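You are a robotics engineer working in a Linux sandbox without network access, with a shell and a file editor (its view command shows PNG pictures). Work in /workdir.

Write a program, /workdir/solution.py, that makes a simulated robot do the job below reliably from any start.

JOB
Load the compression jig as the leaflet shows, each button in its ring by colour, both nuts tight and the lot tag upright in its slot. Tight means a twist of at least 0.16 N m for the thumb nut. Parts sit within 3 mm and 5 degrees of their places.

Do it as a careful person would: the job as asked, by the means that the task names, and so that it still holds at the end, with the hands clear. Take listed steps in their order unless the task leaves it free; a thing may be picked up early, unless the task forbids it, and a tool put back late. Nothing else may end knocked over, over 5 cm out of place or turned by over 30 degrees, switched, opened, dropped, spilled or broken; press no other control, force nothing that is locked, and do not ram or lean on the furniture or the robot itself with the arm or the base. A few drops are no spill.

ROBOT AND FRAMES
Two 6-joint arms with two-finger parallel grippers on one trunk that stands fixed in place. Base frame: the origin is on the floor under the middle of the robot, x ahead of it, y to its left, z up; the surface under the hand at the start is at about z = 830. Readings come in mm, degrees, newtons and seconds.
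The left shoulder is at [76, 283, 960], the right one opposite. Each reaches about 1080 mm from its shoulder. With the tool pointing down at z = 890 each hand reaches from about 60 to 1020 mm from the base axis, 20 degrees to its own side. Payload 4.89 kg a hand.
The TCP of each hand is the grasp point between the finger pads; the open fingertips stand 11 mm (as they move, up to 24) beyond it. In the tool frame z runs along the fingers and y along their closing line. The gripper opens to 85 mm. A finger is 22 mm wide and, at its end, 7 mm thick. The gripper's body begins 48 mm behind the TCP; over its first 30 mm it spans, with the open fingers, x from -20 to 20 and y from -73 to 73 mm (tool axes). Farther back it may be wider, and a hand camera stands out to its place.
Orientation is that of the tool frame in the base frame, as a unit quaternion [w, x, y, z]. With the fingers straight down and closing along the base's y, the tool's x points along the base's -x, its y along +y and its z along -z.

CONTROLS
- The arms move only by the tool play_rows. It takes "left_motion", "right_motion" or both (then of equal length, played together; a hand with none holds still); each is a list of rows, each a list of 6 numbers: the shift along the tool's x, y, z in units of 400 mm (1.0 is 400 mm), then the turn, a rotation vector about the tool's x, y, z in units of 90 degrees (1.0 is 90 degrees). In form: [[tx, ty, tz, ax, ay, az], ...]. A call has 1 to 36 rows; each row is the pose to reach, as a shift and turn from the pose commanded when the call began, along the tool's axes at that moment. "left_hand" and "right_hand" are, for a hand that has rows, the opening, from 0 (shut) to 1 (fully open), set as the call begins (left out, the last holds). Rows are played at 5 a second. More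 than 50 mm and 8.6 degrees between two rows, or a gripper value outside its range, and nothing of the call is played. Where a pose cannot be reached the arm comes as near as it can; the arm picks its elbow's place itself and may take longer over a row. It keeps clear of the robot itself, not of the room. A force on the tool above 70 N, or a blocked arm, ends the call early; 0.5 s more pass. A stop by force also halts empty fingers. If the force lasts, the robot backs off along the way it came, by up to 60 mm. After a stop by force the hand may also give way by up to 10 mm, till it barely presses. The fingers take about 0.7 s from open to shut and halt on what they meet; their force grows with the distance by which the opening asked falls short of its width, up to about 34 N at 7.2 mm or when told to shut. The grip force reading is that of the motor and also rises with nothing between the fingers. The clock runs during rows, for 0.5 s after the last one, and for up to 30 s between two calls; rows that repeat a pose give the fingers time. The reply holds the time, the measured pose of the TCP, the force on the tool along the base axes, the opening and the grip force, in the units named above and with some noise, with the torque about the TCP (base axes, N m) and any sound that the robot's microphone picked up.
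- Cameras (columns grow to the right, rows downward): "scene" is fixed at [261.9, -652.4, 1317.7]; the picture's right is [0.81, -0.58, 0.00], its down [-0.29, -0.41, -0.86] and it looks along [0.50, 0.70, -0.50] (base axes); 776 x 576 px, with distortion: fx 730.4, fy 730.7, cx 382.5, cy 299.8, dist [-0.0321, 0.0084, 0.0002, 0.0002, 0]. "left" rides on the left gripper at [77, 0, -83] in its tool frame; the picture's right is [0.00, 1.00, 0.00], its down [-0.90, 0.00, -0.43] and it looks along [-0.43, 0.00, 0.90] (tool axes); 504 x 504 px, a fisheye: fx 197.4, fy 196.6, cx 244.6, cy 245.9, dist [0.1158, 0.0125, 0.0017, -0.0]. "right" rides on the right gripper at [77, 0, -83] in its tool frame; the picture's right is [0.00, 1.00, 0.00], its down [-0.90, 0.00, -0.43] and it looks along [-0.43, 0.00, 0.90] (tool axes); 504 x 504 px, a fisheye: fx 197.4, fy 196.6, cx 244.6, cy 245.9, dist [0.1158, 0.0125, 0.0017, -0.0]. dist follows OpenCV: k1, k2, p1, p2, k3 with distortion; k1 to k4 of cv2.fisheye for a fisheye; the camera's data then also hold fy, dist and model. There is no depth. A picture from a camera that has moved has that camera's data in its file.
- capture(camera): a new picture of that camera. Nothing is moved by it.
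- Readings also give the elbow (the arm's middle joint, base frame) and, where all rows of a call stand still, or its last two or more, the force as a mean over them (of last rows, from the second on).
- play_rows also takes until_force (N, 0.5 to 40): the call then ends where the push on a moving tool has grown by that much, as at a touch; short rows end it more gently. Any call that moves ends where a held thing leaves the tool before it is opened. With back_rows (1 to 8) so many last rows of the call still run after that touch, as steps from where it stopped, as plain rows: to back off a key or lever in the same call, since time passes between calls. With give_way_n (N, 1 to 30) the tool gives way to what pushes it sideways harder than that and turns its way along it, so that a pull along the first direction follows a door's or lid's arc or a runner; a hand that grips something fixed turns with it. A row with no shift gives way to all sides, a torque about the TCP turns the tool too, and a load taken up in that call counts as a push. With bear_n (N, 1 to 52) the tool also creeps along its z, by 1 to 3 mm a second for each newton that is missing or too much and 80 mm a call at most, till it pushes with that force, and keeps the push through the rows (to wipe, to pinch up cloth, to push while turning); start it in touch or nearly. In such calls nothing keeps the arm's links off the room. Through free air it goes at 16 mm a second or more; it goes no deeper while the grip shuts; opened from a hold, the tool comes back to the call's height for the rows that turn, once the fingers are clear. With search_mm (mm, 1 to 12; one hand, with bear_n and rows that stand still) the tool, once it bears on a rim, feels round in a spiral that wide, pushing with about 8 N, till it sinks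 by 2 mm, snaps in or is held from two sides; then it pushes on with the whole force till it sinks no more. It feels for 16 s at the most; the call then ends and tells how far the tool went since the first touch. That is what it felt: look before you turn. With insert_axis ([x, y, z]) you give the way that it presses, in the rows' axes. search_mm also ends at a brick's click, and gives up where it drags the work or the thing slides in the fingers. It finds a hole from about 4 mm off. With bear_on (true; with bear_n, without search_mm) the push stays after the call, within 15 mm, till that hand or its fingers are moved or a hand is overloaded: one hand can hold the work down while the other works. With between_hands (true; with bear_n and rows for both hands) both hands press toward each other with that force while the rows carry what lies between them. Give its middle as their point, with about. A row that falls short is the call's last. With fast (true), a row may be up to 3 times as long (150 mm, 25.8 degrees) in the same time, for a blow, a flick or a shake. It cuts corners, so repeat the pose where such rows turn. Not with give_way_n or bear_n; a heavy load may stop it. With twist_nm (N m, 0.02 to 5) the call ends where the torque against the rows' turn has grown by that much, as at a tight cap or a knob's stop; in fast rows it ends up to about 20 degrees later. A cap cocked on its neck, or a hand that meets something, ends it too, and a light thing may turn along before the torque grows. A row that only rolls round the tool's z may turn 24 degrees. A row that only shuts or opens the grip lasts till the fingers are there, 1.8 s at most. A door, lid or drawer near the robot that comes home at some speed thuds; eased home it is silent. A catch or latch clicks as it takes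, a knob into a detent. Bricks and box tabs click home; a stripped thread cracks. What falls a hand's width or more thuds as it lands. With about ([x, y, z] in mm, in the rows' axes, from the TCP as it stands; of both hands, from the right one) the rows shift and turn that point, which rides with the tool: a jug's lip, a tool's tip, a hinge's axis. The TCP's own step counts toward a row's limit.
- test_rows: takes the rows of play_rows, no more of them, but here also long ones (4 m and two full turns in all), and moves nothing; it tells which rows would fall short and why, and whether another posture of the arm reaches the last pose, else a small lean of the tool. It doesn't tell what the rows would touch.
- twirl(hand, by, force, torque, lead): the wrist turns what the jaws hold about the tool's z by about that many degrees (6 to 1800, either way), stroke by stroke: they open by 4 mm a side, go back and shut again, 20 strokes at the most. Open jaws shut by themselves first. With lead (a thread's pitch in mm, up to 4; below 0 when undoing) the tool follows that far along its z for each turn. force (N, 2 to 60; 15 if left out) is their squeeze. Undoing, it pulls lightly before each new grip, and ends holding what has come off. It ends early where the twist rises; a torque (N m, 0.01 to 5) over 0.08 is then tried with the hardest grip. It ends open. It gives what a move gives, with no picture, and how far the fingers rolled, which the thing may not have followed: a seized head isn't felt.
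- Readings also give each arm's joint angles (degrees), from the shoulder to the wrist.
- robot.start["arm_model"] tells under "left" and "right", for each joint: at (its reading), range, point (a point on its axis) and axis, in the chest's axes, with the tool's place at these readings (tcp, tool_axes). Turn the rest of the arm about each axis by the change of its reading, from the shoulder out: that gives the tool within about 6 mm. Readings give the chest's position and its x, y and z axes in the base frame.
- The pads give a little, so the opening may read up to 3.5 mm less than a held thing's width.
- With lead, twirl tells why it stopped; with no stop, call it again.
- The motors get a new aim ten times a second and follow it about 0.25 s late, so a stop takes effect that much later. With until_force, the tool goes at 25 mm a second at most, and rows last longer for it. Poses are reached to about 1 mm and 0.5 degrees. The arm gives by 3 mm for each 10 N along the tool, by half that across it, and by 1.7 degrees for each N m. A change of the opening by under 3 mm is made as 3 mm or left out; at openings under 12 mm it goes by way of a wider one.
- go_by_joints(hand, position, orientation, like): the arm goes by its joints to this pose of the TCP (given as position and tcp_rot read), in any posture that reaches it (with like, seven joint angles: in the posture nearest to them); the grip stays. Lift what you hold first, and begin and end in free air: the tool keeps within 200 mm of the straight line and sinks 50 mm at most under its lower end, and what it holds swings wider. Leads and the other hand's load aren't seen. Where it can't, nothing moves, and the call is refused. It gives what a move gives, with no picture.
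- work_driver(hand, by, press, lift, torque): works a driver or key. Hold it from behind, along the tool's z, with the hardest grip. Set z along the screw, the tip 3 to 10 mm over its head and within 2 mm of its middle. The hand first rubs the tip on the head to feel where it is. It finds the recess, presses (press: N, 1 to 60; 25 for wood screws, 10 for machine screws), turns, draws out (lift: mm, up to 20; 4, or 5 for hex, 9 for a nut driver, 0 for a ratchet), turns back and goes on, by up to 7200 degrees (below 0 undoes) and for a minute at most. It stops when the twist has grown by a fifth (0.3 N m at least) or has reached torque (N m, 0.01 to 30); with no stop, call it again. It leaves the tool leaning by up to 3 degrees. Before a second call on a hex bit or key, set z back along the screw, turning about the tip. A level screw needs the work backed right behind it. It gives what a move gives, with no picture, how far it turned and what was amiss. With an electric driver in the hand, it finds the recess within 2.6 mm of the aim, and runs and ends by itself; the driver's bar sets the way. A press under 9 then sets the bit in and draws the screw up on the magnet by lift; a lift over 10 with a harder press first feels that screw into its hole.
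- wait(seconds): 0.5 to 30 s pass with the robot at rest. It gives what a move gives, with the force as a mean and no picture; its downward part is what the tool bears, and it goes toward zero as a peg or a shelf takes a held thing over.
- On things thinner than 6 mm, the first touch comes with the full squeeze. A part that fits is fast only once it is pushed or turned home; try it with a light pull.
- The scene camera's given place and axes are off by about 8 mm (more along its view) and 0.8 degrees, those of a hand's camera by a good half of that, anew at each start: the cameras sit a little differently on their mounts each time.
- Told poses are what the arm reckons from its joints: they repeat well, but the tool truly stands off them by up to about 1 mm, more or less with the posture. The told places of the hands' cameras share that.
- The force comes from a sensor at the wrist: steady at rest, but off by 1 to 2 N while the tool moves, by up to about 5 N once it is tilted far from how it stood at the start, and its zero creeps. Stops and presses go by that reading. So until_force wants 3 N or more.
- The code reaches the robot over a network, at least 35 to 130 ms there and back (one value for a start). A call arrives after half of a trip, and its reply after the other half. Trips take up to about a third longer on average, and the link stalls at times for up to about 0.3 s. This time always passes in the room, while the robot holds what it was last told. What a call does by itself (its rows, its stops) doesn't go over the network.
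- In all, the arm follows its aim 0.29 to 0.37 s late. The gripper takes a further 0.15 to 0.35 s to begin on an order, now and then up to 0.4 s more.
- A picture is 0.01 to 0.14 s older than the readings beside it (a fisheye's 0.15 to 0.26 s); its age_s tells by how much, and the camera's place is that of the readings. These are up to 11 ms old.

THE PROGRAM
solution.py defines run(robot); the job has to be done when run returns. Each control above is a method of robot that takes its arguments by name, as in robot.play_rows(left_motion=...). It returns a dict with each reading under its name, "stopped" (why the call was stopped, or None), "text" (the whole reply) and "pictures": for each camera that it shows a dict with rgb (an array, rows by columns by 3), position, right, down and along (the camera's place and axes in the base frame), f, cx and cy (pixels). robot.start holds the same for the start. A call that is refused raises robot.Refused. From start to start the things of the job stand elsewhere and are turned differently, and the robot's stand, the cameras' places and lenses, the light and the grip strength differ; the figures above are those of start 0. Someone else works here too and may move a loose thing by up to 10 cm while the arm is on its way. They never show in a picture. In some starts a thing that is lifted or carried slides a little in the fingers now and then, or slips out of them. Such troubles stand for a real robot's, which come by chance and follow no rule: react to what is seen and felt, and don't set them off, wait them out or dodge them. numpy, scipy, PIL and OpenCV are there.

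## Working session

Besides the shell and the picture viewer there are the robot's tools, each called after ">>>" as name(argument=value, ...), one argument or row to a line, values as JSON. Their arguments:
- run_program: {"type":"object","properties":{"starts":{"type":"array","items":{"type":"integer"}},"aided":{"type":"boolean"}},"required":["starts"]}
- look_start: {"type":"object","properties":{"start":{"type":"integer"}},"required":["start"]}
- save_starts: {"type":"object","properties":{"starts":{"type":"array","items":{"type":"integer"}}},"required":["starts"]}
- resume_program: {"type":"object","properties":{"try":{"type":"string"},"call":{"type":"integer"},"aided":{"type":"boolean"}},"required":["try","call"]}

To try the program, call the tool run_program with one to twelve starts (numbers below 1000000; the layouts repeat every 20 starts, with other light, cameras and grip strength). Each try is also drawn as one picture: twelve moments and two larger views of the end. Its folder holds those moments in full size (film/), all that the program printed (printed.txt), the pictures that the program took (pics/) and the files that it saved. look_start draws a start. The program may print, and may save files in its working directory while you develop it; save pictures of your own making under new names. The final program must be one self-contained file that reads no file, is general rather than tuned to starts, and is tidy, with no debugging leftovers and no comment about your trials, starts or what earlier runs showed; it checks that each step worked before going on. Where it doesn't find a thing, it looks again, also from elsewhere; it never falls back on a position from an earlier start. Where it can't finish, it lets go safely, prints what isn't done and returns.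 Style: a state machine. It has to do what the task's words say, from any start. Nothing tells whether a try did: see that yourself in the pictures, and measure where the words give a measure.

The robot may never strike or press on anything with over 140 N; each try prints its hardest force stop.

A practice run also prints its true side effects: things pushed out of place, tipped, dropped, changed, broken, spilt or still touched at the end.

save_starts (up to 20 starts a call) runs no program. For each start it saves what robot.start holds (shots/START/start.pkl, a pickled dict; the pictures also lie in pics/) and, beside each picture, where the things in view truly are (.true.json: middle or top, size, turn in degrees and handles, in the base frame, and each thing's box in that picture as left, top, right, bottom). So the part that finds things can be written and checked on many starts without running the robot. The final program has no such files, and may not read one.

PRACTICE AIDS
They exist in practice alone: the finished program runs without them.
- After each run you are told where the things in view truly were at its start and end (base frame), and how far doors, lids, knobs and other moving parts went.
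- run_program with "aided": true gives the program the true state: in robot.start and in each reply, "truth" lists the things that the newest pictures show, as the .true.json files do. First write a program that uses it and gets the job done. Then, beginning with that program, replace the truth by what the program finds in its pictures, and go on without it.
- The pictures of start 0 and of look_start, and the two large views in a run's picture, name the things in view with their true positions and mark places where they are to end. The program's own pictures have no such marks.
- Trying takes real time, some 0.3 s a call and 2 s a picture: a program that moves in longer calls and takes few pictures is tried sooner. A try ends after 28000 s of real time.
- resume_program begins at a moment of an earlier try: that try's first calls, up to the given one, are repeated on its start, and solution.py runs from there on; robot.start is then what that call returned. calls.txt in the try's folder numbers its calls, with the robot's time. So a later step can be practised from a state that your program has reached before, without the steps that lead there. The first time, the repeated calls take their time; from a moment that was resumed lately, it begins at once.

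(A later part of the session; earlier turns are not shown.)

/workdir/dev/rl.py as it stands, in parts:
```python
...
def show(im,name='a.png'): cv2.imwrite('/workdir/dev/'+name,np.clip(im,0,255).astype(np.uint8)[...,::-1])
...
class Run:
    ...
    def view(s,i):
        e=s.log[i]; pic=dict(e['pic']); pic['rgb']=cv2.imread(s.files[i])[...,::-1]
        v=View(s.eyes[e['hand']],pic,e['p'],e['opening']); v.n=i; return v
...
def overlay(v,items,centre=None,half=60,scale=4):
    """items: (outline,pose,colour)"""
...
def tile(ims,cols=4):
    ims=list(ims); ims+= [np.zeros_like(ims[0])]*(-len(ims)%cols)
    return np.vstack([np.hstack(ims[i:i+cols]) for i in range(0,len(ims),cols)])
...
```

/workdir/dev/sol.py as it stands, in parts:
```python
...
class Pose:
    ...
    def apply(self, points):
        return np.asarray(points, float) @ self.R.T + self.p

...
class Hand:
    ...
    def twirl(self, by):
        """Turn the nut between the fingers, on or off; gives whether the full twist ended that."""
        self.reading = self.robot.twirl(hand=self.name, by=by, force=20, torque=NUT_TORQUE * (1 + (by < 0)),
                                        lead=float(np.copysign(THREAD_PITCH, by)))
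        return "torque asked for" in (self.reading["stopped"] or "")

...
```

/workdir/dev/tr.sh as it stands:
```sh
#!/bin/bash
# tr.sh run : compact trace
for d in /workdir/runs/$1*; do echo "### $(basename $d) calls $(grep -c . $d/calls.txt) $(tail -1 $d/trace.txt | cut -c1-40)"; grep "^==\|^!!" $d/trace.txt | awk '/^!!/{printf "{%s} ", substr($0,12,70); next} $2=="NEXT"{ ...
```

```bash
cd /workdir && dev/tr.sh 020; echo; grep -n "left the tool" -B12 -A22 runs/020_start66/trace.txt | cut -c1-220 | head -70
```

```text
### 020_start47 calls 388 END cpu 119
Sur | ok | ok | ok | ok | ok | ok | ok | Fin Fin Pic Set ok | ok | ok | ok | ok | Fin Pic Set ok | ok | ok | Fin 
### 020_start52 calls 437 END cpu 122
Sur | Fin Pic {stopped in row 3 (left hand): the held thing left the tool; the comman} Rec ok | Fin Pic Set ok | ok | ok | ok | ok | Fin Pic Set ok | Fin Fin Fin Sea ok | Fin Pic Set ok | ok | ok | ok | Fin Pic {the fingers are empty} Rec ok | Fin Sea ok | ok | Fin 
### 020_start55 calls 447 END cpu 113
Sur | ok | ok | ok | ok | ok | ok | ok | Fin Pic {the fingers are empty} Rec Fin Fin Pic {something is in the way of the fingers} Rec Fin Pic {something is in the way of the fingers} Rec Fin Pic {something is in the way of the fingers} Rec Fin Pic {something is in the way of the fingers} Rec Fin Pic {something is in the way of the fingers} Rec Fin Pic {something is in the way of the fingers} Rec Fin Sea ok | ok | ok | ok | ok | ok | Fin Pic Set ok | ok | Fin 
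### 020_start66 calls 436 END cpu 147
Sur | Fin Pic {stopped in row 3 (left hand): the held thing left the tool; the comman} Rec ok | ok | ok | ok | Fin Pic Set ok | ok | ok | Fin Sea ok | ok | ok | Fin Pic Set ok | ok | Fin Pic Set ok | Fin Pic Set ok | ok | Fin 

55-  stock button white [778.5 317.2 844.2] tilt 0 yaw -0.0 s 0.55
56-  stock thumb nut  [ 699.5 -271.2  843.7] tilt 46 yaw 0.1 s 0.38
57-== NEXT [None] view 34 cpu 105
58-== FIND [spacer at -66 mm, 0 mm over the base] view 34 cpu 105
59-   74 play_ l [739.4  66.6 965.4] w 85.2 F [0.  0.1 0.3]   
60-   75 play_ l [870.7 131.4 966.3] w 85.2 F [-0.5  0.3  0.5]   
61-   77 play_ l [870.4 130.6 966.2] w 85.2 F [0.4 0.4 0.3]   
62-    identify_round -> spacer  [870.1 130.9 834.3] tilt 0 yaw 0.0 s 0.82
63-== PICK [spacer at -66 mm, 0 mm over the base] view 36 cpu 106
64-   79 play_ l [869.9 131.  965.8] w 34.3 F [-0.3  0.5  0.3]   
65-   80 play_ l [870.1 131.1 855.3] w 34.3 F [0.1 1.  0.7] {'until_force': 4.0}  
66-   81 play_ l [870.1 131.1 855.4] w 19.7 F [0.2 1.1 1.1]   
67:   82 play_ l [870.3 131.2 942.3] w 0.0 F [ 0.6  0.1 -0.3]   stopped in row 3 (left hand): the held thing left the tool; the commanded pose is now the measured one
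68:!! SETBACK stopped in row 3 (left hand): the held thing left the tool; the commanded pose is now the measured one
69-  held [ 0.1  0.  16.3] tilt 0.3
70-== RECOVER [spacer at -66 mm, 0 mm over the base] view 36 cpu 106
71-   83 play_ l [870.3 131.2 942.2] w 0.0 F [ 0.3  0.2 -0.6]   
72-   84 play_ l [870.3 131.1 965.5] w 0.0 F [ 0.1  0.6 -0.8]   
73-== FIND [spacer at -66 mm, 0 mm over the base] view 36 cpu 106
74-   85 play_ l [898.8 210.6 966.5] w 85.2 F [0.  0.4 0.7]   
75-   87 play_ l [899.6 210.2 966. ] w 85.2 F [-0.7  1.   0.6]   
76-    identify_round -> spacer  [899.1 210.2 834.4] tilt 0 yaw 0.0 s 0.75
77-== PICK [spacer at -66 mm, 0 mm over the base] view 38 cpu 106
78-   89 play_ l [899.5 210.2 966.2] w 33.6 F [-0.9  0.1 -0.1]   
79-   90 play_ l [897.9 209.5 854.8] w 33.6 F [-0.2  1.   0.8] {'until_force': 4.0}  
80-   91 play_ l [897.9 209.5 855. ] w 19.9 F [-0.5  1.3  1.4]   
81-   92 play_ l [898.3 209.7 942. ] w 19.9 F [ 0.5  0.1 -0.1]   
82-  held [-1.4  0.  15.7] tilt 0.3
83-== CARRY [spacer at -66 mm, 0 mm over the base] view 38 cpu 106
84-   93 play_ l [780.3 163.7 942.4] w 19.9 F [ 0.4  0.6 -0.6]   
85-    locate_held -> spacer  [780.5 165.3 922. ] tilt 4 yaw 89.9 s 0.26
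86-    jig True 0.97 [780.3 100. ] -90.03 truth [([780.0, 165.0, 922.0], 1)]
87-  held [-1.3 -0.3 15.7] tilt 0.1
88-== FIT [spacer at -66 mm, 0 mm over the base] view 39 cpu 107
89-   95 play_ l [779.9 165.3 941.9] w 19.9 F [0.4 0.6 0. ]   
90-   96 play_ l [780.1 165.  872.8] w 19.9 F [-0.1  0.6  1.5] {'until_force': 4.0}  TOUCH
```

>>> run_program(
  starts=[40,41,42,43,44,48],
  aided=true,
)

```text
start 40: the program ran to its end; ended at 1625 s after 580 calls; force stops 0; side effects: none; picture: runs/021_start40/film.png
truly, at the start (base frame, mm): compression jig middle [764.0, 113.0, 865.0], turned 171.0 degrees; steel spacer middle [878.0, 507.0, 835.0], turned 15.0 degrees; steel spacer middle [579.0, 216.0, 835.0], turned 25.0 degrees; test button middle [792.0, 414.0, 844.0], turned -121.0 degrees; test button middle [718.0, 396.0, 844.0], turned -78.0 degrees; test button middle [618.0, 437.0, 844.0], turned -105.0 degrees; platen middle [703.0, -87.0, 850.0], turned -92.0 degrees; steel spacer middle [626.0, 126.0, 835.0], turned -8.0 degrees; steel spacer middle [637.0, 181.0, 835.0], turned 152.0 degrees; test button middle [712.0, 276.0, 842.0], turned -163.0 degrees; test button middle [849.0, 331.0, 836.0], turned 19.0 degrees; test button middle [760.0, 471.0, 844.0], turned -78.0 degrees; platen middle [791.0, -89.0, 850.0], turned -92.0 degrees; lot tag middle [795.0, -215.0, 859.0], turned -2.0 degrees; thumb nut middle [541.0, -285.0, 838.0], turned -32.0 degrees; thumb nut middle [677.0, -308.0, 838.0], turned -74.0 degrees
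truly, at the end (base frame, mm): compression jig middle [764.0, 113.0, 865.0], turned 171.0 degrees; steel spacer middle [698.0, 123.0, 873.0], turned 77.0 degrees; steel spacer middle [699.0, 123.0, 853.0], turned -24.0 degrees; platen middle [764.0, 113.0, 864.0], turned 171.0 degrees; test button middle [728.0, 118.0, 875.0], turned -88.0 degrees; platen middle [764.0, 113.0, 885.0], turned 171.0 degrees; lot tag middle [795.0, -215.0, 859.0], turned -2.0 degrees; thumb nut middle [829.0, 102.0, 898.0], turned -78.0 degrees; thumb nut middle [587.0, 74.0, 845.0], turned -89.0 degrees; parts board middle [710.0, 394.0, 834.0], turned -78.0 degrees
thumb nut at -66 mm, 41 mm over the base: it does not come tight
thumb nut at +66 mm, 41 mm over the base: giving up at SEARCH
Not done: thumb nut at +66 mm, 41 mm over the base
Not done: lot tag at -62 mm, 0 mm over the base

start 41: the program ran to its end; ended at 859 s after 353 calls; force stops 0; side effects: none; picture: runs/021_start41/film.png
truly, at the start (base frame, mm): compression jig middle [710.0, -13.0, 865.0], turned 102.0 degrees; steel spacer middle [539.0, 215.0, 835.0], turned 75.0 degrees; steel spacer middle [540.0, 22.0, 835.0], turned -112.0 degrees; test button middle [810.0, 141.0, 836.0], turned -85.0 degrees; test button middle [698.0, 240.0, 844.0], turned -90.0 degrees; test button middle [632.0, 364.0, 840.0], turned 84.0 degrees; platen middle [654.0, -230.0, 850.0], turned -90.0 degrees; steel spacer middle [583.0, 30.0, 835.0], turned -162.0 degrees; steel spacer middle [793.0, 410.0, 835.0], turned -2.0 degrees; test button middle [657.0, 126.0, 843.0], turned -142.0 degrees; test button middle [742.0, 135.0, 844.0], turned 103.0 degrees; test button middle [687.0, 361.0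, 841.0], turned 131.0 degrees; platen middle [742.0, -230.0, 850.0], turned -90.0 degrees; lot tag middle [750.0, -355.0, 859.0], turned 0.0 degrees; thumb nut middle [457.0, -252.0, 838.0], turned -14.0 degrees; thumb nut middle [692.0, -428.0, 838.0], turned -162.0 degrees
truly, at the end (base frame, mm): compression jig middle [710.0, -13.0, 865.0], turned 102.0 degrees; steel spacer middle [539.0, 215.0, 835.0], turned 75.0 degrees; steel spacer middle [702.0, 38.0, 853.0], turned 118.0 degrees; test button middle [717.0, -48.0, 854.0], turned -175.0 degrees; test button middle [710.0, -13.0, 854.0], turned 161.0 degrees; test button middle [572.0, -44.0, 836.0], turned -130.0 degrees; platen middle [654.0, -230.0, 850.0], turned -90.0 degrees; steel spacer middle [723.0, -77.0, 853.0], turned 85.0 degrees; steel spacer middle [793.0, 410.0, 835.0], turned -2.0 degrees; test button middle [657.0, 126.0, 843.0], turned -142.0 degrees; test button middle [742.0, 135.0, 844.0], turned 103.0 degrees; test button middle [687.0, 361.0, 841.0], turned 131.0 degrees; platen middle [742.0, -230.0, 850.0], turned -90.0 degrees; lot tag middle [750.0, -355.0, 859.0], turned 0.0 degrees; thumb nut middle [457.0, -252.0, 838.0], turned -14.0 degrees; thumb nut middle [692.0, -428.0, 838.0], turned -162.0 degrees
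pink button at -36 mm, 0 mm over the base: the fingers are empty
blue button at +36 mm, 0 mm over the base: the part stops 9 mm short of its seat
blue button at +36 mm, 0 mm over the base: the part stops 9 mm short of its seat
blue button at +36 mm, 0 mm over the base: the part stops 9 mm short of its seat
blue button at +36 mm, 0 mm over the base: the part stops 9 mm short of its seat
blue button at +36 mm, 0 mm over the base: the part stops 9 mm short of its seat
blue button at +36 mm, 0 mm over the base: the part stops 9 mm short of its seat
blue button at +36 mm, 0 mm over the base: the part stops 9 mm short of its seat
blue button at +36 mm, 0 mm over the base: the part stops 9 mm short of its seat
blue button at +36 mm, 0 mm over the base: the part stops 9 mm short of its seat
blue button at +36 mm, 0 mm over the base: the part stops 9 mm short of its seat
blue button at +36 mm, 0 mm over the base: the part stops 9 mm short of its seat
blue button at +36 mm, 0 mm over the base: the part stops 9 mm short of its seat
blue button at +36 mm, 0 mm over the base: the part stops 9 mm short of its seat
blue button at +36 mm, 0 mm over the base: the part stops 9 mm short of its seat
blue button at +36 mm, 0 mm over the base: giving up at CARRY
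Not done: blue button at +36 mm, 0 mm over the base
Not done: platen at +0 mm, 12 mm over the base
Not done: spacer at -66 mm, 20 mm over the base
Not done: spacer at +66 mm, 20 mm over the base
Not done: red button at -36 mm, 20 mm over the base
Not done: yellow button at +0 mm, 20 mm over the base
Not done: green button at +36 mm, 20 mm over the base
Not done: platen at +0 mm, 33 mm over the base
Not done: thumb nut at -66 mm, 41 mm over the base
Not done: thumb nut at +66 mm, 41 mm over the base
Not done: lot tag at -62 mm, 0 mm over the base

start 42: the program ran to its end; ended at 1656 s after 556 calls; force stops 0; side effects: none; picture: runs/021_start42/film.png
truly, at the start (base frame, mm): compression jig middle [828.0, 187.0, 865.0], turned 171.0 degrees; steel spacer middle [592.0, 283.0, 835.0], turned 141.0 degrees; steel spacer middle [699.0, 469.0, 843.0], turned 144.0 degrees; test button middle [937.0, 433.0, 836.0], turned -107.0 degrees; test button middle [779.0, 408.0, 844.0], turned 61.0 degrees; test button middle [635.0, 486.0, 836.0], turned -96.0 degrees; platen middle [773.0, -62.0, 850.0], turned -97.0 degrees; steel spacer middle [606.0, 107.0, 835.0], turned -97.0 degrees; steel spacer middle [631.0, 47.0, 835.0], turned 75.0 degrees; test button middle [798.0, 325.0, 844.0], turned -90.0 degrees; test button middle [867.0, 352.0, 844.0], turned 5.0 degrees; test button middle [857.0, 574.0, 836.0], turned 105.0 degrees; platen middle [861.0, -72.0, 850.0], turned -97.0 degrees; lot tag middle [854.0, -197.0, 859.0], turned -7.0 degrees; thumb nut middle [722.0, -253.0, 838.0], turned -95.0 degrees; thumb nut middle [815.0, -303.0, 838.0], turned -174.0 degrees
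truly, at the end (base frame, mm): compression jig middle [828.0, 187.0, 865.0], turned 171.0 degrees; steel spacer middle [763.0, 197.0, 853.0], turned 102.0 degrees; steel spacer middle [762.0, 197.0, 873.0], turned 56.0 degrees; platen middle [828.0, 187.0, 885.0], turned 172.0 degrees; test button middle [863.0, 181.0, 875.0], turned -98.0 degrees; test button middle [828.0, 187.0, 875.0], turned -3.0 degrees; test button middle [792.0, 193.0, 875.0], turned 95.0 degrees; platen middle [828.0, 187.0, 864.0], turned -9.0 degrees; lot tag middle [920.0, -169.0, 831.0], turned -66.0 degrees; thumb nut middle [893.0, 177.0, 898.0], turned -161.0 degrees; thumb nut middle [763.0, 197.0, 898.0], turned 129.0 degrees; parts board middle [790.0, 390.0, 834.0], turned -90.0 degrees
platen at +0 mm, 33 mm over the base: the part stops 31 mm short of its seat
lot tag at -62 mm, 0 mm over the base: stopped in row 3 (left hand): the held thing left the tool; the commanded pose is now the measured one
lot tag at -62 mm, 0 mm over the base: giving up at SEARCH
Not done: lot tag at -62 mm, 0 mm over the base

start 43: the program ran to its end; ended at 1093 s after 338 calls; force stops 0; side effects: none; picture: runs/021_start43/film.png
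truly, at the start (base frame, mm): compression jig middle [715.0, 61.0, 865.0], turned -13.0 degrees; steel spacer middle [570.0, 194.0, 835.0], turned 132.0 degrees; steel spacer middle [649.0, 217.0, 843.0], turned -133.0 degrees; test button middle [773.0, 329.0, 844.0], turned 163.0 degrees; test button middle [704.0, 317.0, 844.0], turned -100.0 degrees; test button middle [609.0, 390.0, 836.0], turned 112.0 degrees; platen middle [720.0, -151.0, 850.0], turned -92.0 degrees; steel spacer middle [574.0, 254.0, 835.0], turned 94.0 degrees; steel spacer middle [675.0, 435.0, 835.0], turned -18.0 degrees; test button middle [732.0, 197.0, 844.0], turned -176.0 degrees; test button middle [824.0, 184.0, 844.0], turned 31.0 degrees; test button middle [887.0, 363.0, 836.0], turned -179.0 degrees; platen middle [808.0, -154.0, 850.0], turned -92.0 degrees; lot tag middle [811.0, -279.0, 859.0], turned -2.0 degrees; thumb nut middle [556.0, -209.0, 838.0], turned -155.0 degrees; thumb nut middle [617.0, -293.0, 838.0], turned -84.0 degrees
truly, at the end (base frame, mm): compression jig middle [715.0, 61.0, 865.0], turned -13.0 degrees; steel spacer middle [651.0, 75.0, 873.0], turned 79.0 degrees; platen middle [715.0, 62.0, 885.0], turned 167.0 degrees; steel spacer middle [779.0, 46.0, 873.0], turned 121.0 degrees; steel spacer middle [650.0, 76.0, 853.0], turned 10.0 degrees; test button middle [680.0, 69.0, 875.0], turned -99.0 degrees; test button middle [716.0, 61.0, 875.0], turned -12.0 degrees; test button middle [751.0, 53.0, 875.0], turned 148.0 degrees; platen middle [715.0, 62.0, 864.0], turned 167.0 degrees; lot tag middle [644.0, 30.0, 869.0], turned -13.0 degrees; thumb nut middle [779.0, 47.0, 898.0], turned 157.0 degrees; thumb nut middle [651.0, 76.0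, 898.0], turned -133.0 degrees; parts board middle [740.0, 290.0, 834.0], turned -90.0 degrees

start 44: the program ran to its end; ended at 1437 s after 457 calls; force stops 0; side effects: none; picture: runs/021_start44/film.png
truly, at the start (base frame, mm): compression jig middle [628.0, 16.0, 865.0], turned -170.0 degrees; steel spacer middle [559.0, 387.0, 835.0], turned 63.0 degrees; steel spacer middle [611.0, 304.0, 843.0], turned -98.0 degrees; test button middle [737.0, 271.0, 841.0], turned 27.0 degrees; test button middle [586.0, 202.0, 844.0], turned 92.0 degrees; test button middle [726.0, 432.0, 836.0], turned -140.0 degrees; platen middle [604.0, -180.0, 850.0], turned -90.0 degrees; steel spacer middle [772.0, 183.0, 835.0], turned -26.0 degrees; steel spacer middle [376.0, 154.0, 835.0], turned -170.0 degrees; test button middle [677.0, 128.0, 843.0], turned 83.0 degrees; test button middle [726.0, 178.0, 844.0], turned 73.0 degrees; test button middle [736.0, 339.0, 841.0], turned 45.0 degrees; platen middle [692.0, -180.0, 850.0], turned -90.0 degrees; lot tag middle [700.0, -305.0, 859.0], turned 0.0 degrees; thumb nut middle [520.0, -392.0, 838.0], turned 87.0 degrees; thumb nut middle [584.0, -395.0, 838.0], turned -65.0 degrees
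truly, at the end (base frame, mm): compression jig middle [628.0, 16.0, 865.0], turned -170.0 degrees; steel spacer middle [693.0, 28.0, 873.0], turned 111.0 degrees; steel spacer middle [562.0, 5.0, 853.0], turned -97.0 degrees; platen middle [628.0, 16.0, 864.0], turned 10.0 degrees; steel spacer middle [563.0, 4.0, 873.0], turned 149.0 degrees; test button middle [663.0, 22.0, 875.0], turned -159.0 degrees; test button middle [628.0, 17.0, 875.0], turned 144.0 degrees; test button middle [592.0, 10.0, 875.0], turned 62.0 degrees; platen middle [628.0, 16.0, 885.0], turned 10.0 degrees; lot tag middle [680.0, 73.0, 869.0], turned 10.0 degrees; thumb nut middle [693.0, 28.0, 898.0], turned 107.0 degrees; thumb nut middle [563.0, 5.0, 898.0], turned 165.0 degrees; parts board middle [636.0, 240.0, 834.0], turned -87.0 degrees; parts board middle [640.0, -206.0, 840.0], turned -90.0 degrees
spacer at +66 mm, 0 mm over the base: the fingers are empty
spacer at -66 mm, 20 mm over the base: stopped in row 3 (left hand): the held thing left the tool; the commanded pose is now the measured one

start 48: the program ran to its end; ended at 1187 s after 379 calls; force stops 0; side effects: none; picture: runs/021_start48/film.png
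truly, at the start (base frame, mm): compression jig middle [708.0, 97.0, 865.0], turned 57.0 degrees; steel spacer middle [868.0, 100.0, 835.0], turned -38.0 degrees; steel spacer middle [532.0, 207.0, 835.0], turned 30.0 degrees; test button middle [843.0, 382.0, 844.0], turned -99.0 degrees; test button middle [770.0, 363.0, 844.0], turned -90.0 degrees; test button middle [804.0, 520.0, 836.0], turned 172.0 degrees; platen middle [738.0, -175.0, 850.0], turned -89.0 degrees; steel spacer middle [725.0, 420.0, 843.0], turned -107.0 degrees; steel spacer middle [475.0, 335.0, 835.0], turned -17.0 degrees; test button middle [770.0, 298.0, 844.0], turned -90.0 degrees; test button middle [843.0, 211.0, 836.0], turned -63.0 degrees; test button middle [818.0, 445.0, 844.0], turned -100.0 degrees; platen middle [826.0, -174.0, 850.0], turned -89.0 degrees; lot tag middle [836.0, -299.0, 859.0], turned 1.0 degrees; thumb nut middle [538.0, -209.0, 838.0], turned 92.0 degrees; thumb nut middle [718.0, -306.0, 846.0], turned -123.0 degrees
truly, at the end (base frame, mm): compression jig middle [708.0, 97.0, 865.0], turned 57.0 degrees; steel spacer middle [743.0, 153.0, 853.0], turned 19.0 degrees; steel spacer middle [744.0, 152.0, 873.0], turned 28.0 degrees; test button middle [689.0, 67.0, 854.0], turned 49.0 degrees; test button middle [707.0, 98.0, 854.0], turned -32.0 degrees; test button middle [728.0, 127.0, 854.0], turned -131.0 degrees; platen middle [708.0, 97.0, 885.0], turned 57.0 degrees; steel spacer middle [673.0, 41.0, 873.0], turned -49.0 degrees; steel spacer middle [672.0, 41.0, 853.0], turned 1.0 degrees; test button middle [689.0, 67.0, 875.0], turned -43.0 degrees; test button middle [708.0, 96.0, 875.0], turned -36.0 degrees; test button middle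 [727.0, 128.0, 875.0], turned -113.0 degrees; platen middle [708.0, 97.0, 864.0], turned 58.0 degrees; lot tag middle [713.0, 19.0, 869.0], turned 57.0 degrees; thumb nut middle [743.0, 153.0, 898.0], turned 136.0 degrees; thumb nut middle [672.0, 41.0, 898.0], turned -33.0 degrees
lot tag at -62 mm, 0 mm over the base: it does not sit right
lot tag at -62 mm, 0 mm over the base: something is in the way of the fingers
lot tag at -62 mm, 0 mm over the base: something is in the way of the fingers
lot tag at -62 mm, 0 mm over the base: something is in the way of the fingers
```

```bash
cd /workdir
dev/tr.sh 021 | cut -c1-900; echo; grep -n "== FIND \[spacer at +66 mm, 0" -A32 runs/021_start41/trace.txt | cut -c1-200 | head -50
```

```text
### 021_start40 calls 580 END cpu 282
Sur | ok | ok | ok | ok | ok | ok | ok | ok | Fin Pic Set ok | ok | ok | ok | Fin Pic Set Fin Pic Car Fit Tig Uns Rec Car Set Fin Fin Sea Fin Sea ok | Fin Fin Sea Fin Sea Fin Fin Sea Fin Sea Fin Sea Fin Fin Sea Fin Fin 
thumb nut at +66 mm, 41 mm over the base: giving up at SEARCH
Not done: thumb nut at +66 mm, 41 mm over the base
Not done: lot tag at -62 mm, 0 mm over the base
### 021_start41 calls 353 END cpu 86
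Sur | ok | ok | Fin Pic {the fingers are empty} Rec Fin Sea ok | ok | Fin Pic Set Fin Pic Car Fit {the part stops 9 mm short of its seat} Rec Car Fit {the part stops 9 mm short of its seat} Rec Set Fin Pic Car Fit {the part stops 9 mm short of its seat} Rec Car Fit {the part stops 9 mm short of its seat} Rec Set Fin Pic Car Fit {the part stops 9 mm short of its seat} Rec Car Fit {the part stops 9 mm short of its seat} Rec Set Fin Pic Car Fit {the part stops 9 mm short of its seat} Rec Car Fit {the part stops 9 mm short of its seat} Rec Set Fin Pic Car Fit {the part stops 9 mm short of its seat} Rec Car Fit {the part stops 9 mm short of its seat} Rec Set Fin Pic Car Fit {the part stops 9 mm short of its seat} Rec Car Fit {the part stops 9 mm short of its seat} Rec Set Fin Pic Car Fit {the part stops 9 mm short of its seat} Rec Car Fit {the part stops 9 mm short of its seat} Rec Set Fin Pi
Not done: yellow button at +0 mm, 20 mm over the base
Not done: green button at +36 mm, 20 mm over the base
Not done: platen at +0 mm, 33 mm over the base
Not done: thumb nut at -66 mm, 41 mm over the base
Not done: thumb nut at +66 mm, 41 mm over the base
Not done: lot tag at -62 mm, 0 mm over the base
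### 021_start42 calls 556 END cpu 334
Sur | ok | ok | ok | ok | ok | ok | ok | ok | ok | ok | ok | Fin Pic Car Fit {the part stops 31 mm short of its seat} Rec Car Fit Che | Fin Pic Set ok | Fin Pic Set ok | Fin Pic {stopped in row 3 (left hand): the held thing left the tool; the comman} Rec Fin Sea Fin Sea Fin Sea Fin Sea Fin Sea Fin Sea Fin Fin 
lot tag at -62 mm, 0 mm over the base: giving up at SEARCH
Not done: lot tag at -62 mm, 0 mm over the base
### 021_start43 calls 338 END cpu 90
Sur | ok | ok | ok | ok | ok | ok | ok | ok | ok | ok | ok | ok | ok | ok | ok | Fin 
### 021_start44 calls 457 END cpu 153
Sur | ok | Fin Pic {the fingers are empty} Rec ok | Fin Pic Set ok | ok | ok | ok | Fin Pic {stopped in row 3 (left hand): the held thing left the tool; the comman} Rec Fin Sea ok | Fin Sea ok | Fin Pic Set ok | ok | Fin Pic Set ok | ok | ok | ok | ok | Fin 
### 021_start48 calls 379 END cpu 81
Sur | ok | ok | ok | ok | ok | ok | ok | ok | ok | ok | ok | ok | ok | ok | ok | Fin Pic {something is in the way of the fingers} Rec Fin Pic {something is in the way of the fingers} Rec Fin Pic {something is in the way of the fingers} Rec ok | Fin 
lot tag at -62 mm, 0 mm over the base: it does not sit right

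78:== FIND [spacer at +66 mm, 0 mm over the base] view 29 cpu 63
79-   78 play_ l [540.1  22.6 965.5] w 84.7 F [-0.3 -0.3  0.1]   
80-   80 play_ l [540.   22.4 966.1] w 84.7 F [-0.3 -0.1  0.2]   
81-    identify_round -> spacer  [539.8  22.  834.4] tilt 0 yaw 0.0 s 0.81
82-== PICK [spacer at +66 mm, 0 mm over the base] view 31 cpu 63
83-   82 play_ l [539.3  22.  966.2] w 34.0 F [0.1 0.  0.2]   
84-   83 play_ l [540.2  21.7 854.6] w 34.0 F [-0.4 -0.3  0.3] {'until_force': 4.0}  
85-   84 play_ l [540.2  21.7 854.6] w 19.7 F [-0.6 -0.3  0.5]   
86-   85 play_ l [540.2  21.5 941.9] w 19.7 F [ 0.2 -0.6 -0.5]   
87-  held [-0.1  0.  15.5] tilt 0.1
88-== CARRY [spacer at +66 mm, 0 mm over the base] view 31 cpu 63
89-   86 play_ l [697.   51.6 941.9] w 19.7 F [-0.3  0.4  0. ]   
90-    locate_held -> spacer  [695.4  56.5 921.8] tilt 1 yaw -78.4 s 0.17
91-    jig True 1.00 [710.1 -12.9] 101.61 truth [([697.0, 52.0, 922.0], 1)]
92-  held [ 5.1 -0.4 15.5] tilt 0.6
93-== FIT [spacer at +66 mm, 0 mm over the base] view 32 cpu 63
94-   88 play_ l [698.3  47.1 942. ] w 19.7 F [-0.4  0.3 -0.5]   
95-   89 play_ l [698.3  46.7 924.9] w 19.7 F [-0.2 -0.6  0.7] {'until_force': 4.0}  TOUCH
96-   90 play_ l [698.9  46.4 924.3] w 19.7 F [-1.  -2.   6.2] {'bear_n': 8}  
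97-   91 play_ l [698.9  46.4 924.3] w 19.7 F [-0.4 -0.6  2.5]   
98-   92 play_ l [698.8  46.4 923.8] w 19.0 F [-0.4 -0.3 -0.2] {'until_force': 4.0}  TOUCH
99-   93 play_ l [700.9  38.9 874.7] w 19.0 F [-0.3 -0.5  1.4] {'bear_n': 8, 'search_mm': 4}  stopped in row 2 (left hand): it sank and bears again, or is held from two sides; the commanded pose is no
100-   94 play_ l [700.8  38.9 874.7] w 19.0 F [ 0.  -0.5  1.5] {'until_force': 4.0}  TOUCH
101-   95 play_ l [701.5  38.1 874.5] w 19.0 F [-1.5  0.   6.8] {'bear_n': 8}  
102-   96 play_ l [701.4  38.  874.5] w 19.0 F [0.6 0.  4.4]   
103-   97 play_ l [701.3  38.2 874.4] w 19.0 F [-0.3 -0.3  1.2] {'until_force': 4.0}  TOUCH
104-   98 play_ l [701.3  38.1 874.4] w 31.3 F [-0.4 -0.5  0.6]   
105-   99 play_ l [701.4  38.5 966.6] w 31.6 F [ 0.  -0.7 -0.2]   
106-== CHECK [spacer at +66 mm, 0 mm over the base] view 32 cpu 63
107-== NEXT [spacer at +66 mm, 0 mm over the base] view 32 cpu 63
108-== FIND [pink button at -36 mm, 0 mm over the base] view 32 cpu 63
109-   100 play_ l [809.4 141.4 965.6] w 85.3 F [-0.3 -0.4  0.6]   
110-   102 play_ l [810.2 141.3 966. ] w 85.3 F [ 0.5 -0.4  0.1]   
```

```bash
cd /workdir && grep -n "== FIND \[thumb nut at -66" -A75 runs/021_start40/trace.txt | cut -c1-230 | head -100
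```

```text
396:== FIND [thumb nut at -66 mm, 41 mm over the base] view 90 cpu 89
397-   305 play_ r [ 677.5 -306.9  967.6] w 85.3 F [-0.2  1.9 -0.3]   
398-   307 play_ r [ 676.9 -307.3  966.6] w 85.3 F [0.  1.7 0. ]   
399-    identify_round -> thumb nut  [ 677.  -307.9  840.7] tilt 0 yaw 0.0 s 0.71
400-== PICK [thumb nut at -66 mm, 41 mm over the base] view 92 cpu 89
401-   309 play_ r [ 676.6 -308.   965.8] w 44.5 F [ 0.1  1.5 -0.5]   
402-   310 play_ r [ 676.5 -307.2  857.6] w 44.5 F [ 0.2  1.5 -0.1] {'until_force': 4.0}  
403-   311 play_ r [ 676.5 -307.1  857.7] w 29.6 F [0.2 1.8 0. ]   
404-   312 play_ r [ 676.6 -307.4  944.5] w 29.6 F [ 0.4  1.9 -2.1]   
405-  held [-0.4  0.  11.6] tilt 0.1
406-== SET_ASIDE [thumb nut at -66 mm, 41 mm over the base] view 92 cpu 89
407-   313 play_ r [ 586.7 -215.3  944.8] w 29.6 F [ 0.1  1.1 -1.5]   
408-   314 play_ r [ 587.2 -215.6  857.7] w 29.6 F [ 0.3  1.2 -0.3] {'until_force': 4.0}  TOUCH
409-   315 play_ r [ 587.2 -215.6  857.7] w 40.8 F [-0.2  1.2 -0.8]   
410-   316 play_ r [ 586.6 -215.7  965.8] w 40.8 F [ 0.2  1.4 -0.8]   
411:== FIND [thumb nut at -66 mm, 41 mm over the base] view 92 cpu 90
412-   317 play_ r [ 430.3 -399.7 1080.5] w 40.8 F [ 0.2  1.6 -0.8]   
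413-   318 play_ l [ 586.2 -214.7  965.4] w 84.7 F [-0.2  0.5  0.3]   
414-   320 play_ l [ 586.9 -215.2  966.2] w 84.7 F [-0.1  0.1  0.1]   
415-    identify_round -> thumb nut  [ 587.8 -215.8  840.8] tilt 0 yaw 0.0 s 0.77
416-== PICK [thumb nut at -66 mm, 41 mm over the base] view 94 cpu 90
417-   322 play_ l [ 588.4 -215.7  966.6] w 44.5 F [-0.1 -0.1  0.1]   
418-   323 play_ l [ 587.9 -216.7  857.2] w 44.5 F [-0.2  0.   0.3] {'until_force': 4.0}  
419-   324 play_ l [ 588.  -216.7  857.4] w 28.9 F [ 0.1 -0.2  0.2]   
420-   325 play_ l [ 587.4 -216.3  943.8] w 28.9 F [-0.1  0.3 -1. ]   
421-  held [-0.7  0.  11.1] tilt 0.3
422-== CARRY [thumb nut at -66 mm, 41 mm over the base] view 94 cpu 90
423-   326 play_ l [827.1 103.5 944.6] w 28.9 F [ 0.1  0.  -0.7]   
424-    locate_held -> thumb nut  [827.8 104.  928.2] tilt 0 yaw 0.2 s 0.77
425-    jig True 0.85 [764.1 113.1] 170.73 truth [([827.0, 103.0, 925.0], 0)]
426-  held [-0.7  0.4 11.2] tilt 0.2
427-== FIT [thumb nut at -66 mm, 41 mm over the base] view 95 cpu 90
428-   328 play_ l [828.4 101.4 944.5] w 28.9 F [-0.3  0.3 -0.4]   
429-   329 play_ l [829.  102.4 924.3] w 28.9 F [ 1.4  2.5 -2.8] {'until_force': 4.0}  TOUCH
430-== TIGHTEN [thumb nut at -66 mm, 41 mm over the base] view 95 cpu 90
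431-   330 twirl l [824.8 100.1 942.2] w 0.0 F [-0.3  0.1 -0.2]  284.0 the grip shut on nothing
432-   331 play_ l [828.8 102.7 942.6] w 0.0 F [0.2 0.2 0. ]   
433-   332 twirl l [828.8 102.7 942.6] w 0.0 F [0.1 0.4 0. ]  0.0 the jaws are shut, and hold nothing
434-   333 play_ l [829.7 102.3 942.4] w 0.0 F [-0.3  0.7 -0.1]   
435-   334 twirl l [829.7 102.3 942.4] w 0.0 F [-0.3  0.5 -0.2]  0.0 the jaws are shut, and hold nothing
436-   335 play_ l [828.8 102.9 942.5] w 0.0 F [-0.6  0.4  0. ]   
437-   336 twirl l [828.8 102.8 942.5] w 0.0 F [-0.5  0.4  0.2]  0.0 the jaws are shut, and hold nothing
438-   337 play_ l [828.3 102.2 942.4] w 0.0 F [-0.3  0.1 -0.4]   
439-   338 twirl l [828.4 102.2 942.4] w 0.0 F [-0.6  0.3  0. ]  0.0 the jaws are shut, and hold nothing
440-   339 play_ l [829.7 102.2 942.6] w 0.0 F [-0.4  0.2 -0.1]   
441-== UNSCREW [thumb nut at -66 mm, 41 mm over the base] view 95 cpu 90
442-   340 play_ l [829.2 102.  965.7] w 0.0 F [-0.2  0.1 -0.1]   
443-   341 play_ l [829.6 102.3 965.9] w 44.5 F [ 0.1  0.  -0.2]   
444-   342 play_ l [828.9 102.7 921.4] w 44.5 F [ 0.  -0.1  0.3] {'until_force': 4.0}  
445-   343 twirl l [828.9 103.1 928.8] w 29.2 F [ 0.   0.4 -1.2]  -320.0 it has come off its thread and is still held
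446-== RECOVER [thumb nut at -66 mm, 41 mm over the base] view 95 cpu 90
447-   344 play_ l [828.9 103.1 928.8] w 29.2 F [ 0.1  0.7 -0.8]   
448-   345 play_ l [828.8 103.1 945.5] w 29.2 F [ 0.   0.1 -1.6]   
449-== CARRY [thumb nut at -66 mm, 41 mm over the base] view 95 cpu 90
450-   346 play_ l [828.6 102.9 944.9] w 29.2 F [-0.2  0.3 -0.2]   
451-    locate_held -> thumb nut  [824.8 102.2 927.6] tilt 23 yaw 0.4 s 0.17
452-  held [ 5.8 -0.8 12.5] tilt 23.7
453-== SET_ASIDE [thumb nut at -66 mm, 41 mm over the base] view 96 cpu 90
454-   348 play_ l [588.3  74.9 944.9] w 29.2 F [-0.4  0.9 -1. ]   
455-   349 play_ l [588.6  73.4 867.2] w 29.2 F [0.2 0.7 0.3] {'until_force': 4.0}  TOUCH
456-   350 play_ l [588.5  73.4 867.2] w 41.1 F [-0.1  0.6  0. ]   
457-   351 play_ l [588.5  73.2 966.3] w 41.1 F [-0.3  0.8 -0.6]   
458:== FIND [thumb nut at -66 mm, 41 mm over the base] view 96 cpu 91
459-   352 play_ l [577.3  73.  965.5] w 85.3 F [ 0.4  0.1 -0.3]   
460-   354 play_ l [578.1  73.2 966. ] w 85.3 F [-0.2  0.1  0.5]   
461-    identify_round -> None
462:== FIND [thumb nut at -66 mm, 41 mm over the base] view 98 cpu 91
463-== SEARCH [thumb nut at -66 mm, 41 mm over the base] view 98 cpu 91
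464-   356 play_ l [ 517.5   63.1 1010. ] w 85.3 F [ 0.   0.5 -0.4]   
465-   358 play_ l [ 618.3   63.4 1009.6] w 85.3 F [-0.3 -0.2  0.3]   
466-   360 play_ l [ 617.7   72.4 1010.3] w 85.3 F [-0.6  0.1  0.1]   
467-   362 play_ l [ 617.7   83.5 1009.9] w 85.3 F [ 0.  -0.4 -0.1]   
468-   364 play_ l [ 517.7   83.  1010.1] w 85.3 F [-0.1  0.   0.1]   
469-  jig [764.1 113.1 848. ] 170.73
470-  stock lot tag  [ 794.3 -213.6  872.8] tilt 0 yaw -3.2 s 0.52
471-  stock spacer  [ 539.9 -283.   838.4] tilt 35 yaw -7.5 s 0.28
472-  stock spacer  [ 700.  -155.8  846.7] tilt 46 yaw -0.6 s 0.21
473-  stock spacer  [ 789.6 -159.   845.6] tilt 45 yaw 4.3 s 0.21
474-  stock spacer  [819.1 152.8 857.4] tilt 46 yaw 4.9 s 0.17
475-  stock spacer  [841.4 144.2 856.2] tilt 51 yaw 4.0 s 0.15
476:== FIND [thumb nut at -66 mm, 41 mm over the base] view 103 cpu 107
477-== SEARCH [thumb nut at -66 mm, 41 mm over the base] view 103 cpu 107
478-   366 play_ l [ 501.4  540.3 1041. ] w 85.3 F [-0.7  0.1  0.2]   
479-   368 play_ l [ 499.5  379.8 1039.8] w 85.3 F [-0.2  0.2  0.3]   
480-   370 play_ l [ 499.6  219.9 1040.1] w 85.3 F [-0.4  0.   0.1]   
481-   372 play_ l [ 499.5   59.9 1040.4] w 85.3 F [-0.5 -0.1  0.1]   
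482-   374 play_ l [ 689.6   59.5 1040.1] w 85.3 F [-0.5  0.1  0.6]   
483-   376 play_ l [ 690.4  219.8 1040. ] w 85.3 F [-0.1 -0.4  0.2]   
484-   378 play_ l [ 690.8  380.2 1040.6] w 85.3 F [-0.1  0.  -0.2]   
485-   380 play_ l [ 690.2  539.8 1039.8] w 85.3 F [-0.4 -0.1 -0.2]   
486-   382 play_ l [ 430.3  400.4 1079.7] w 85.3 F [-0.3  0.7  0.3]   
487-   383 play_ r [ 500.5 -539.4 1039.9] w 85.3 F [-0.2  2.7 -0.3]   
488-   385 play_ r [ 499.4 -380.5 1039.7] w 85.3 F [-0.6  1.8 -0.5]   
489-   387 play_ r [ 500.1 -219.9 1039.9] w 85.3 F [-0.6  2.  -0.5]   
490-   389 play_ r [ 498.9  -59.9 1040.1] w 85.3 F [-0.2  2.2 -0.4]   
491-   391 play_ r [ 690.   -60.2 1040.1] w 85.3 F [-0.4  2.3 -0.5]   
492-   393 play_ r [ 690.3 -220.2 1040.3] w 85.3 F [-0.2  2.5 -0.3]   
493-   395 play_ r [ 691.  -380.2 1039.7] w 85.3 F [-0.3  2.7 -0.5]   
494-   397 play_ r [ 689.7 -539.7 1039.9] w 85.3 F [-0.1  2.6 -0.3]   
495-  jig [764.1 113.1 848. ] 170.73
```

```bash
cd /workdir && sed -n 326,347p runs/021_start40/calls.txt | cut -c1-420; cat > dev/t1.py <<'E'
from rl import *
r=Run('021_start40')
ims=[]
for i in (94,95,96,97):
    v=r.view(i); e=r.log[i]
    T=[t for t in e['truth'] if 'nut' in t['name']]
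    print(i,e['state'],e['p'],[(t['centre'],t['tilt']) for t in T])
    c=v.tool.apply((0,0,15)) if i<96 else (587,74,840)
    ims.append(overlay(v,[],c,half=60,scale=3))
show(tile(ims,4))
E
cd dev && python t1.py
```

```text
326 763.6 s play_rows
327 763.7 s capture
328 764.9 s play_rows
329 766.6 s play_rows
330 798.6 s twirl
331 801.3 s play_rows
332 803.5 s twirl
333 804.7 s play_rows
334 806.9 s twirl
335 808.0 s play_rows
336 810.3 s twirl
337 811.4 s play_rows
338 813.8 s twirl
339 814.9 s play_rows
340 815.8 s play_rows
341 817.3 s play_rows
342 820.0 s play_rows
343 843.8 s twirl
344 845.2 s play_rows
345 846.1 s play_rows
346 852.7 s play_rows
347 852.8 s capture
94 carry [827.1 103.5 944.6] [([541.0, -285.0, 838.0], 0), ([827.0, 103.0, 925.0], 0)]
95 carry [828.6 102.9 944.9] [([541.0, -285.0, 838.0], 0), ([835.0, 103.0, 923.0], 58)]
96 find [577.3  73.  965.5] [([541.0, -285.0, 838.0], 0), ([587.0, 74.0, 845.0], 90)]
97 find [578.1  73.2 966. ] [([541.0, -285.0, 838.0], 0), ([587.0, 74.0, 845.0], 90)]
```

View /workdir/dev/a.png

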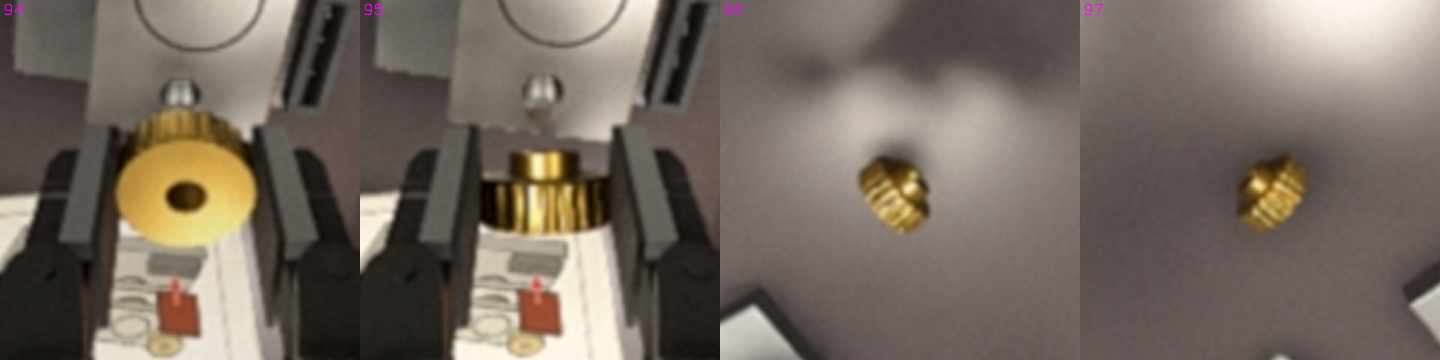

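```bash
cd /workdir && cp solution.py dev/solution_dev_021.py && grep -h "== TIGHTEN" -B2 -A1 runs/02[01]*/trace.txt | grep -v "^--\|^==" | awk 'NR%3!=1' | cut -c1-150 | head -44
cat > solution.py <<'E'
import numpy as np
def run(robot):
    print(robot.start['text'][:900])
    r=robot.twirl(hand='left',by=720,force=20,torque=0.28,lead=1.25)
    print(r['text'])
    robot.capture(camera='left')
E
```

```text
   332 play_ l [780.4 117.2 924.8] w 29.6 F [ 0.5 -0.3 -3.6] {'until_force': 4.0}  TOUCH
   333 twirl l [780.4 116.8 924. ] w 44.3 F [ 0.9 -0.4  0. ]  720.0 
   357 play_ r [780.5 -14.9 924.6] w 29.6 F [-0.5  0.  -0.3] {'until_force': 4.0}  TOUCH
   358 twirl r [780.7 -15.  922.3] w 44.7 F [-1.4  0.2 -1.4]  720.0 
   376 play_ r [646.1 -68.3 924.7] w 29.6 F [-0.6 -0.2  1.2] {'until_force': 4.0}  TOUCH
   377 twirl r [646.6 -68.2 922.8] w 44.9 F [ 0.3 -0.7  0.3]  720.0 
   408 play_ r [650.5  63.9 923.8] w 29.2 F [-0.7 -0.5  1.8] {'until_force': 4.0}  TOUCH
   409 twirl r [650.6  63.8 922.9] w 44.4 F [ 0.1 -0.2  0.5]  720.0 
   378 play_ r [629.7  15.9 925. ] w 29.2 F [ 0.  -1.   0.1] {'until_force': 4.0}  TOUCH
   379 twirl r [630.3  16.  923.3] w 43.9 F [-0.2 -0.3 -1.4]  720.0 
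   416 play_ r [ 630.8 -115.9  924.7] w 28.8 F [ 1.3  0.1 -5.2] {'until_force': 4.0}  TOUCH
   417 twirl r [ 630.3 -116.   924.6] w 44.3 F [ 0.4 -0.7 -1.3]  720.0 
   366 play_ l [779.5 165.9 924.3] w 29.3 F [-0.2 -0.3  2.6] {'until_force': 4.0}  TOUCH
   367 twirl l [780.5 166.  923.1] w 44.4 F [0.1 1.  0.9]  720.0 
   405 play_ r [779.7  35.  924. ] w 29.5 F [ 0.7  1.8 -2.1] {'until_force': 4.0}  TOUCH
   406 twirl r [779.7  34.7 923.5] w 44.9 F [ 0.3 -0.7  1.6]  720.0 
   329 play_ l [829.  102.4 924.3] w 28.9 F [ 1.4  2.5 -2.8] {'until_force': 4.0}  TOUCH
   330 twirl l [824.8 100.1 942.2] w 0.0 F [-0.3  0.1 -0.2]  284.0 the grip shut on nothing
   411 play_ l [829.5 102.3 924.6] w 29.6 F [-1.3  0.3  1.7] {'until_force': 4.0}  TOUCH
   412 twirl l [829.4 102.2 922.5] w 44.5 F [0.3 0.6 0.1]  720.0 
   317 play_ l [891.9 177.  925. ] w 29.3 F [-0.1  0.8  0.8] {'until_force': 4.0}  TOUCH
   318 twirl l [892.8 176.8 922.8] w 44.5 F [-0.1  0.9 -0.1]  720.0 
   353 play_ l [764.1 196.7 925.3] w 29.6 F [0.  0.7 0.5] {'until_force': 4.0}  TOUCH
   354 twirl l [762.1 196.6 923.4] w 44.8 F [ 0.3  1.1 -0.5]  720.0 
   285 play_ r [650.8  75.9 925.2] w 29.2 F [ 0.8 -0.4  1. ] {'until_force': 4.0}  TOUCH
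   286 twirl r [650.7  75.7 922.3] w 44.5 F [ 0.5 -1.   0.5]  720.0 
   307 play_ r [778.8  46.7 925.4] w 30.1 F [ 1.  -1.4  0.8] {'until_force': 4.0}  TOUCH
   308 twirl r [779.5  46.5 923.7] w 44.8 F [ 0.8 -0.7 -0.1]  720.0 
   397 play_ r [693.5  28.  923.3] w 29.2 F [-0.2  0.1  1.4] {'until_force': 4.0}  TOUCH
   398 twirl r [692.7  27.8 921.2] w 44.5 F [-0.1 -0.6  0.1]  720.0 
   419 play_ r [562.2   4.9 924.5] w 28.9 F [ 1.4  0.9 -4.3] {'until_force': 4.0}  TOUCH
   420 twirl r [562.8   5.  924.2] w 44.5 F [-0.8 -0.3  0. ]  720.0 
   281 play_ r [672.5  41.5 924.9] w 29.9 F [-0.5  0.   1. ] {'until_force': 4.0}  TOUCH
   282 twirl r [673.   41.4 923.2] w 44.9 F [-0.6 -0.4  0.4]  720.0 
   304 play_ l [743.3 152.6 924.6] w 29.3 F [-0.3  1.3  2.1] {'until_force': 4.0}  TOUCH
   305 twirl l [743.4 152.7 922.8] w 44.4 F [-1.   0.7  0.7]  720.0 
```

>>> resume_program(
  try="021_start40",
  call=329,
  aided=true,
)

```text
start 40: the program ran to its end; ended at 799 s after 2 calls; force stops 0; side effects: sj nut1 is still touched; picture: runs/022_start40/film.png
truly, at the start (base frame, mm): compression jig middle [764.0, 113.0, 865.0], turned 171.0 degrees; steel spacer middle [878.0, 507.0, 835.0], turned 15.0 degrees; steel spacer middle [579.0, 216.0, 835.0], turned 25.0 degrees; test button middle [792.0, 414.0, 844.0], turned -121.0 degrees; test button middle [718.0, 396.0, 844.0], turned -78.0 degrees; test button middle [618.0, 437.0, 844.0], turned -105.0 degrees; platen middle [703.0, -87.0, 850.0], turned -92.0 degrees; steel spacer middle [626.0, 126.0, 835.0], turned -8.0 degrees; steel spacer middle [637.0, 181.0, 835.0], turned 152.0 degrees; test button middle [712.0, 276.0, 842.0], turned -163.0 degrees; test button middle [849.0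, 331.0, 836.0], turned 19.0 degrees; test button middle [760.0, 471.0, 844.0], turned -78.0 degrees; platen middle [791.0, -89.0, 850.0], turned -92.0 degrees; lot tag middle [795.0, -215.0, 859.0], turned -2.0 degrees; thumb nut middle [541.0, -285.0, 838.0], turned -32.0 degrees; thumb nut middle [677.0, -308.0, 838.0], turned -74.0 degrees
truly, at the end (base frame, mm): compression jig middle [764.0, 113.0, 865.0], turned 171.0 degrees; steel spacer middle [698.0, 123.0, 873.0], turned 77.0 degrees; platen middle [764.0, 113.0, 864.0], turned 171.0 degrees; test button middle [762.0, 113.0, 875.0], turned -24.0 degrees; test button middle [728.0, 118.0, 875.0], turned -88.0 degrees; platen middle [764.0, 113.0, 885.0], turned 171.0 degrees; lot tag middle [795.0, -215.0, 859.0], turned -2.0 degrees; thumb nut middle [541.0, -285.0, 838.0], turned -32.0 degrees; thumb nut middle [823.0, 99.0, 902.0], turned 20.0 degrees; table sign middle [950.0, 280.0, 885.0], turned 94.0 degrees; parts board middle [739.0, -113.0, 840.0], turned -92.0 degrees; leaflet middle [1028.0, -67.0, 963.0], turned -80.0 degrees; parts board middle [710.0, 394.0, 834.0], turned -78.0 degrees
t: 766.6
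left_position: [829.1, 102.5, 924.2]
left_tcp_rot: [-0.001, 0.002, 1.0, -0.001]
left_contact_force: [1.4, 2.5, -2.8]
left_moment: [-0.06, -0.07, 0.0]
left_grip_width: 28.9
left_grip_force: 41.0
left_joint angles: [13.1, 51.7, 0.0, 46.6, 98.2, 89.9, 12.9]
left_elbow: [383.2, 337.1, 1223.0]
right_position: [430.8, -399.4, 1080.3]
right_tcp_rot: [0.001, 0.0, 1.0, -0.001]
right_contact_force: [0.5, 1.5, -0.3]
right_moment: [-0.22, 0.06, -0.01]
right_grip_width: 40.8
right_grip_force: 0.1
right_joint angles: [-18.0, -19.9, 0.0, 115.4, 95.6, 90.1, -17.9]
right_elbow: [-75.1, -368.8, 1360.0]
left joints allow a turn about the tool's z of: [180.0, -160.0]
chest position: [-0.1, -0.0, 960.0]
chest axes: [[1.0, 0.0, -0.0002], [0.0, 1.0, -0.0001], [0.0002, 0.0001, 1.0]]
stopped in row 2 (left hand): the force on the tool changed by as much as was asked; the commanded pose now lies on the r
t: 798.6
left_position: [824.9, 100.3, 942.3]
left_tcp_rot: [0.003, 0.408, 0.913, -0.003]
left_contact_force: [-0.3, 0.1, -0.2]
left_mean force: [-0.12, -0.04, 1.33]
left_moment: [-0.01, -0.07, 0.01]
left_grip_width: 0.0
left_grip_force: 32.9
left_joint angles: [13.3, 50.5, 0.0, 46.3, 97.0, 89.6, -34.8]
left_elbow: [378.2, 338.0, 1230.1]
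right_position: [430.6, -399.5, 1080.3]
right_tcp_rot: [0.001, 0.0, 1.0, -0.001]
right_contact_force: [-0.4, 1.4, -0.3]
right_mean force: [-0.3, 1.52, -0.25]
right_moment: [-0.2, -0.06, -0.02]
right_grip_width: 40.8
right_grip_force: 0.0
right_joint angles: [-18.0, -19.9, 0.0, 115.4, 95.6, 90.1, -17.9]
right_elbow: [-75.1, -368.8, 1360.0]
chest position: [-0.2, -0.1, 960.0]
chest axes: [[1.0, 0.0, 0.0], [0.0, 1.0, 0.0], [0.0, 0.0, 1.0]]
fingers rolled: 284.0
strokes: 3
stopped: the grip shut on nothing
```

```bash
cd /workdir && ls runs/022_start40 runs/022_start40/film runs/022_start40/pics; cat runs/022_start40/calls.txt | tail -4
```

```text
runs/022_start40:
calls.txt
film
film.png
pics
printed.txt
solution.py

runs/022_start40/film:
00_0s.png
01_26s.png
02_52s.png
03_91s.png
04_124s.png
05_188s.png
06_237s.png
07_295s.png
08_373s.png
09_522s.png
10_652s.png
11_799s.png

runs/022_start40/pics:
379_left.json
379_left.png
328 764.9 s play_rows
329 766.6 s play_rows
330 798.6 s twirl
331 798.7 s capture
```

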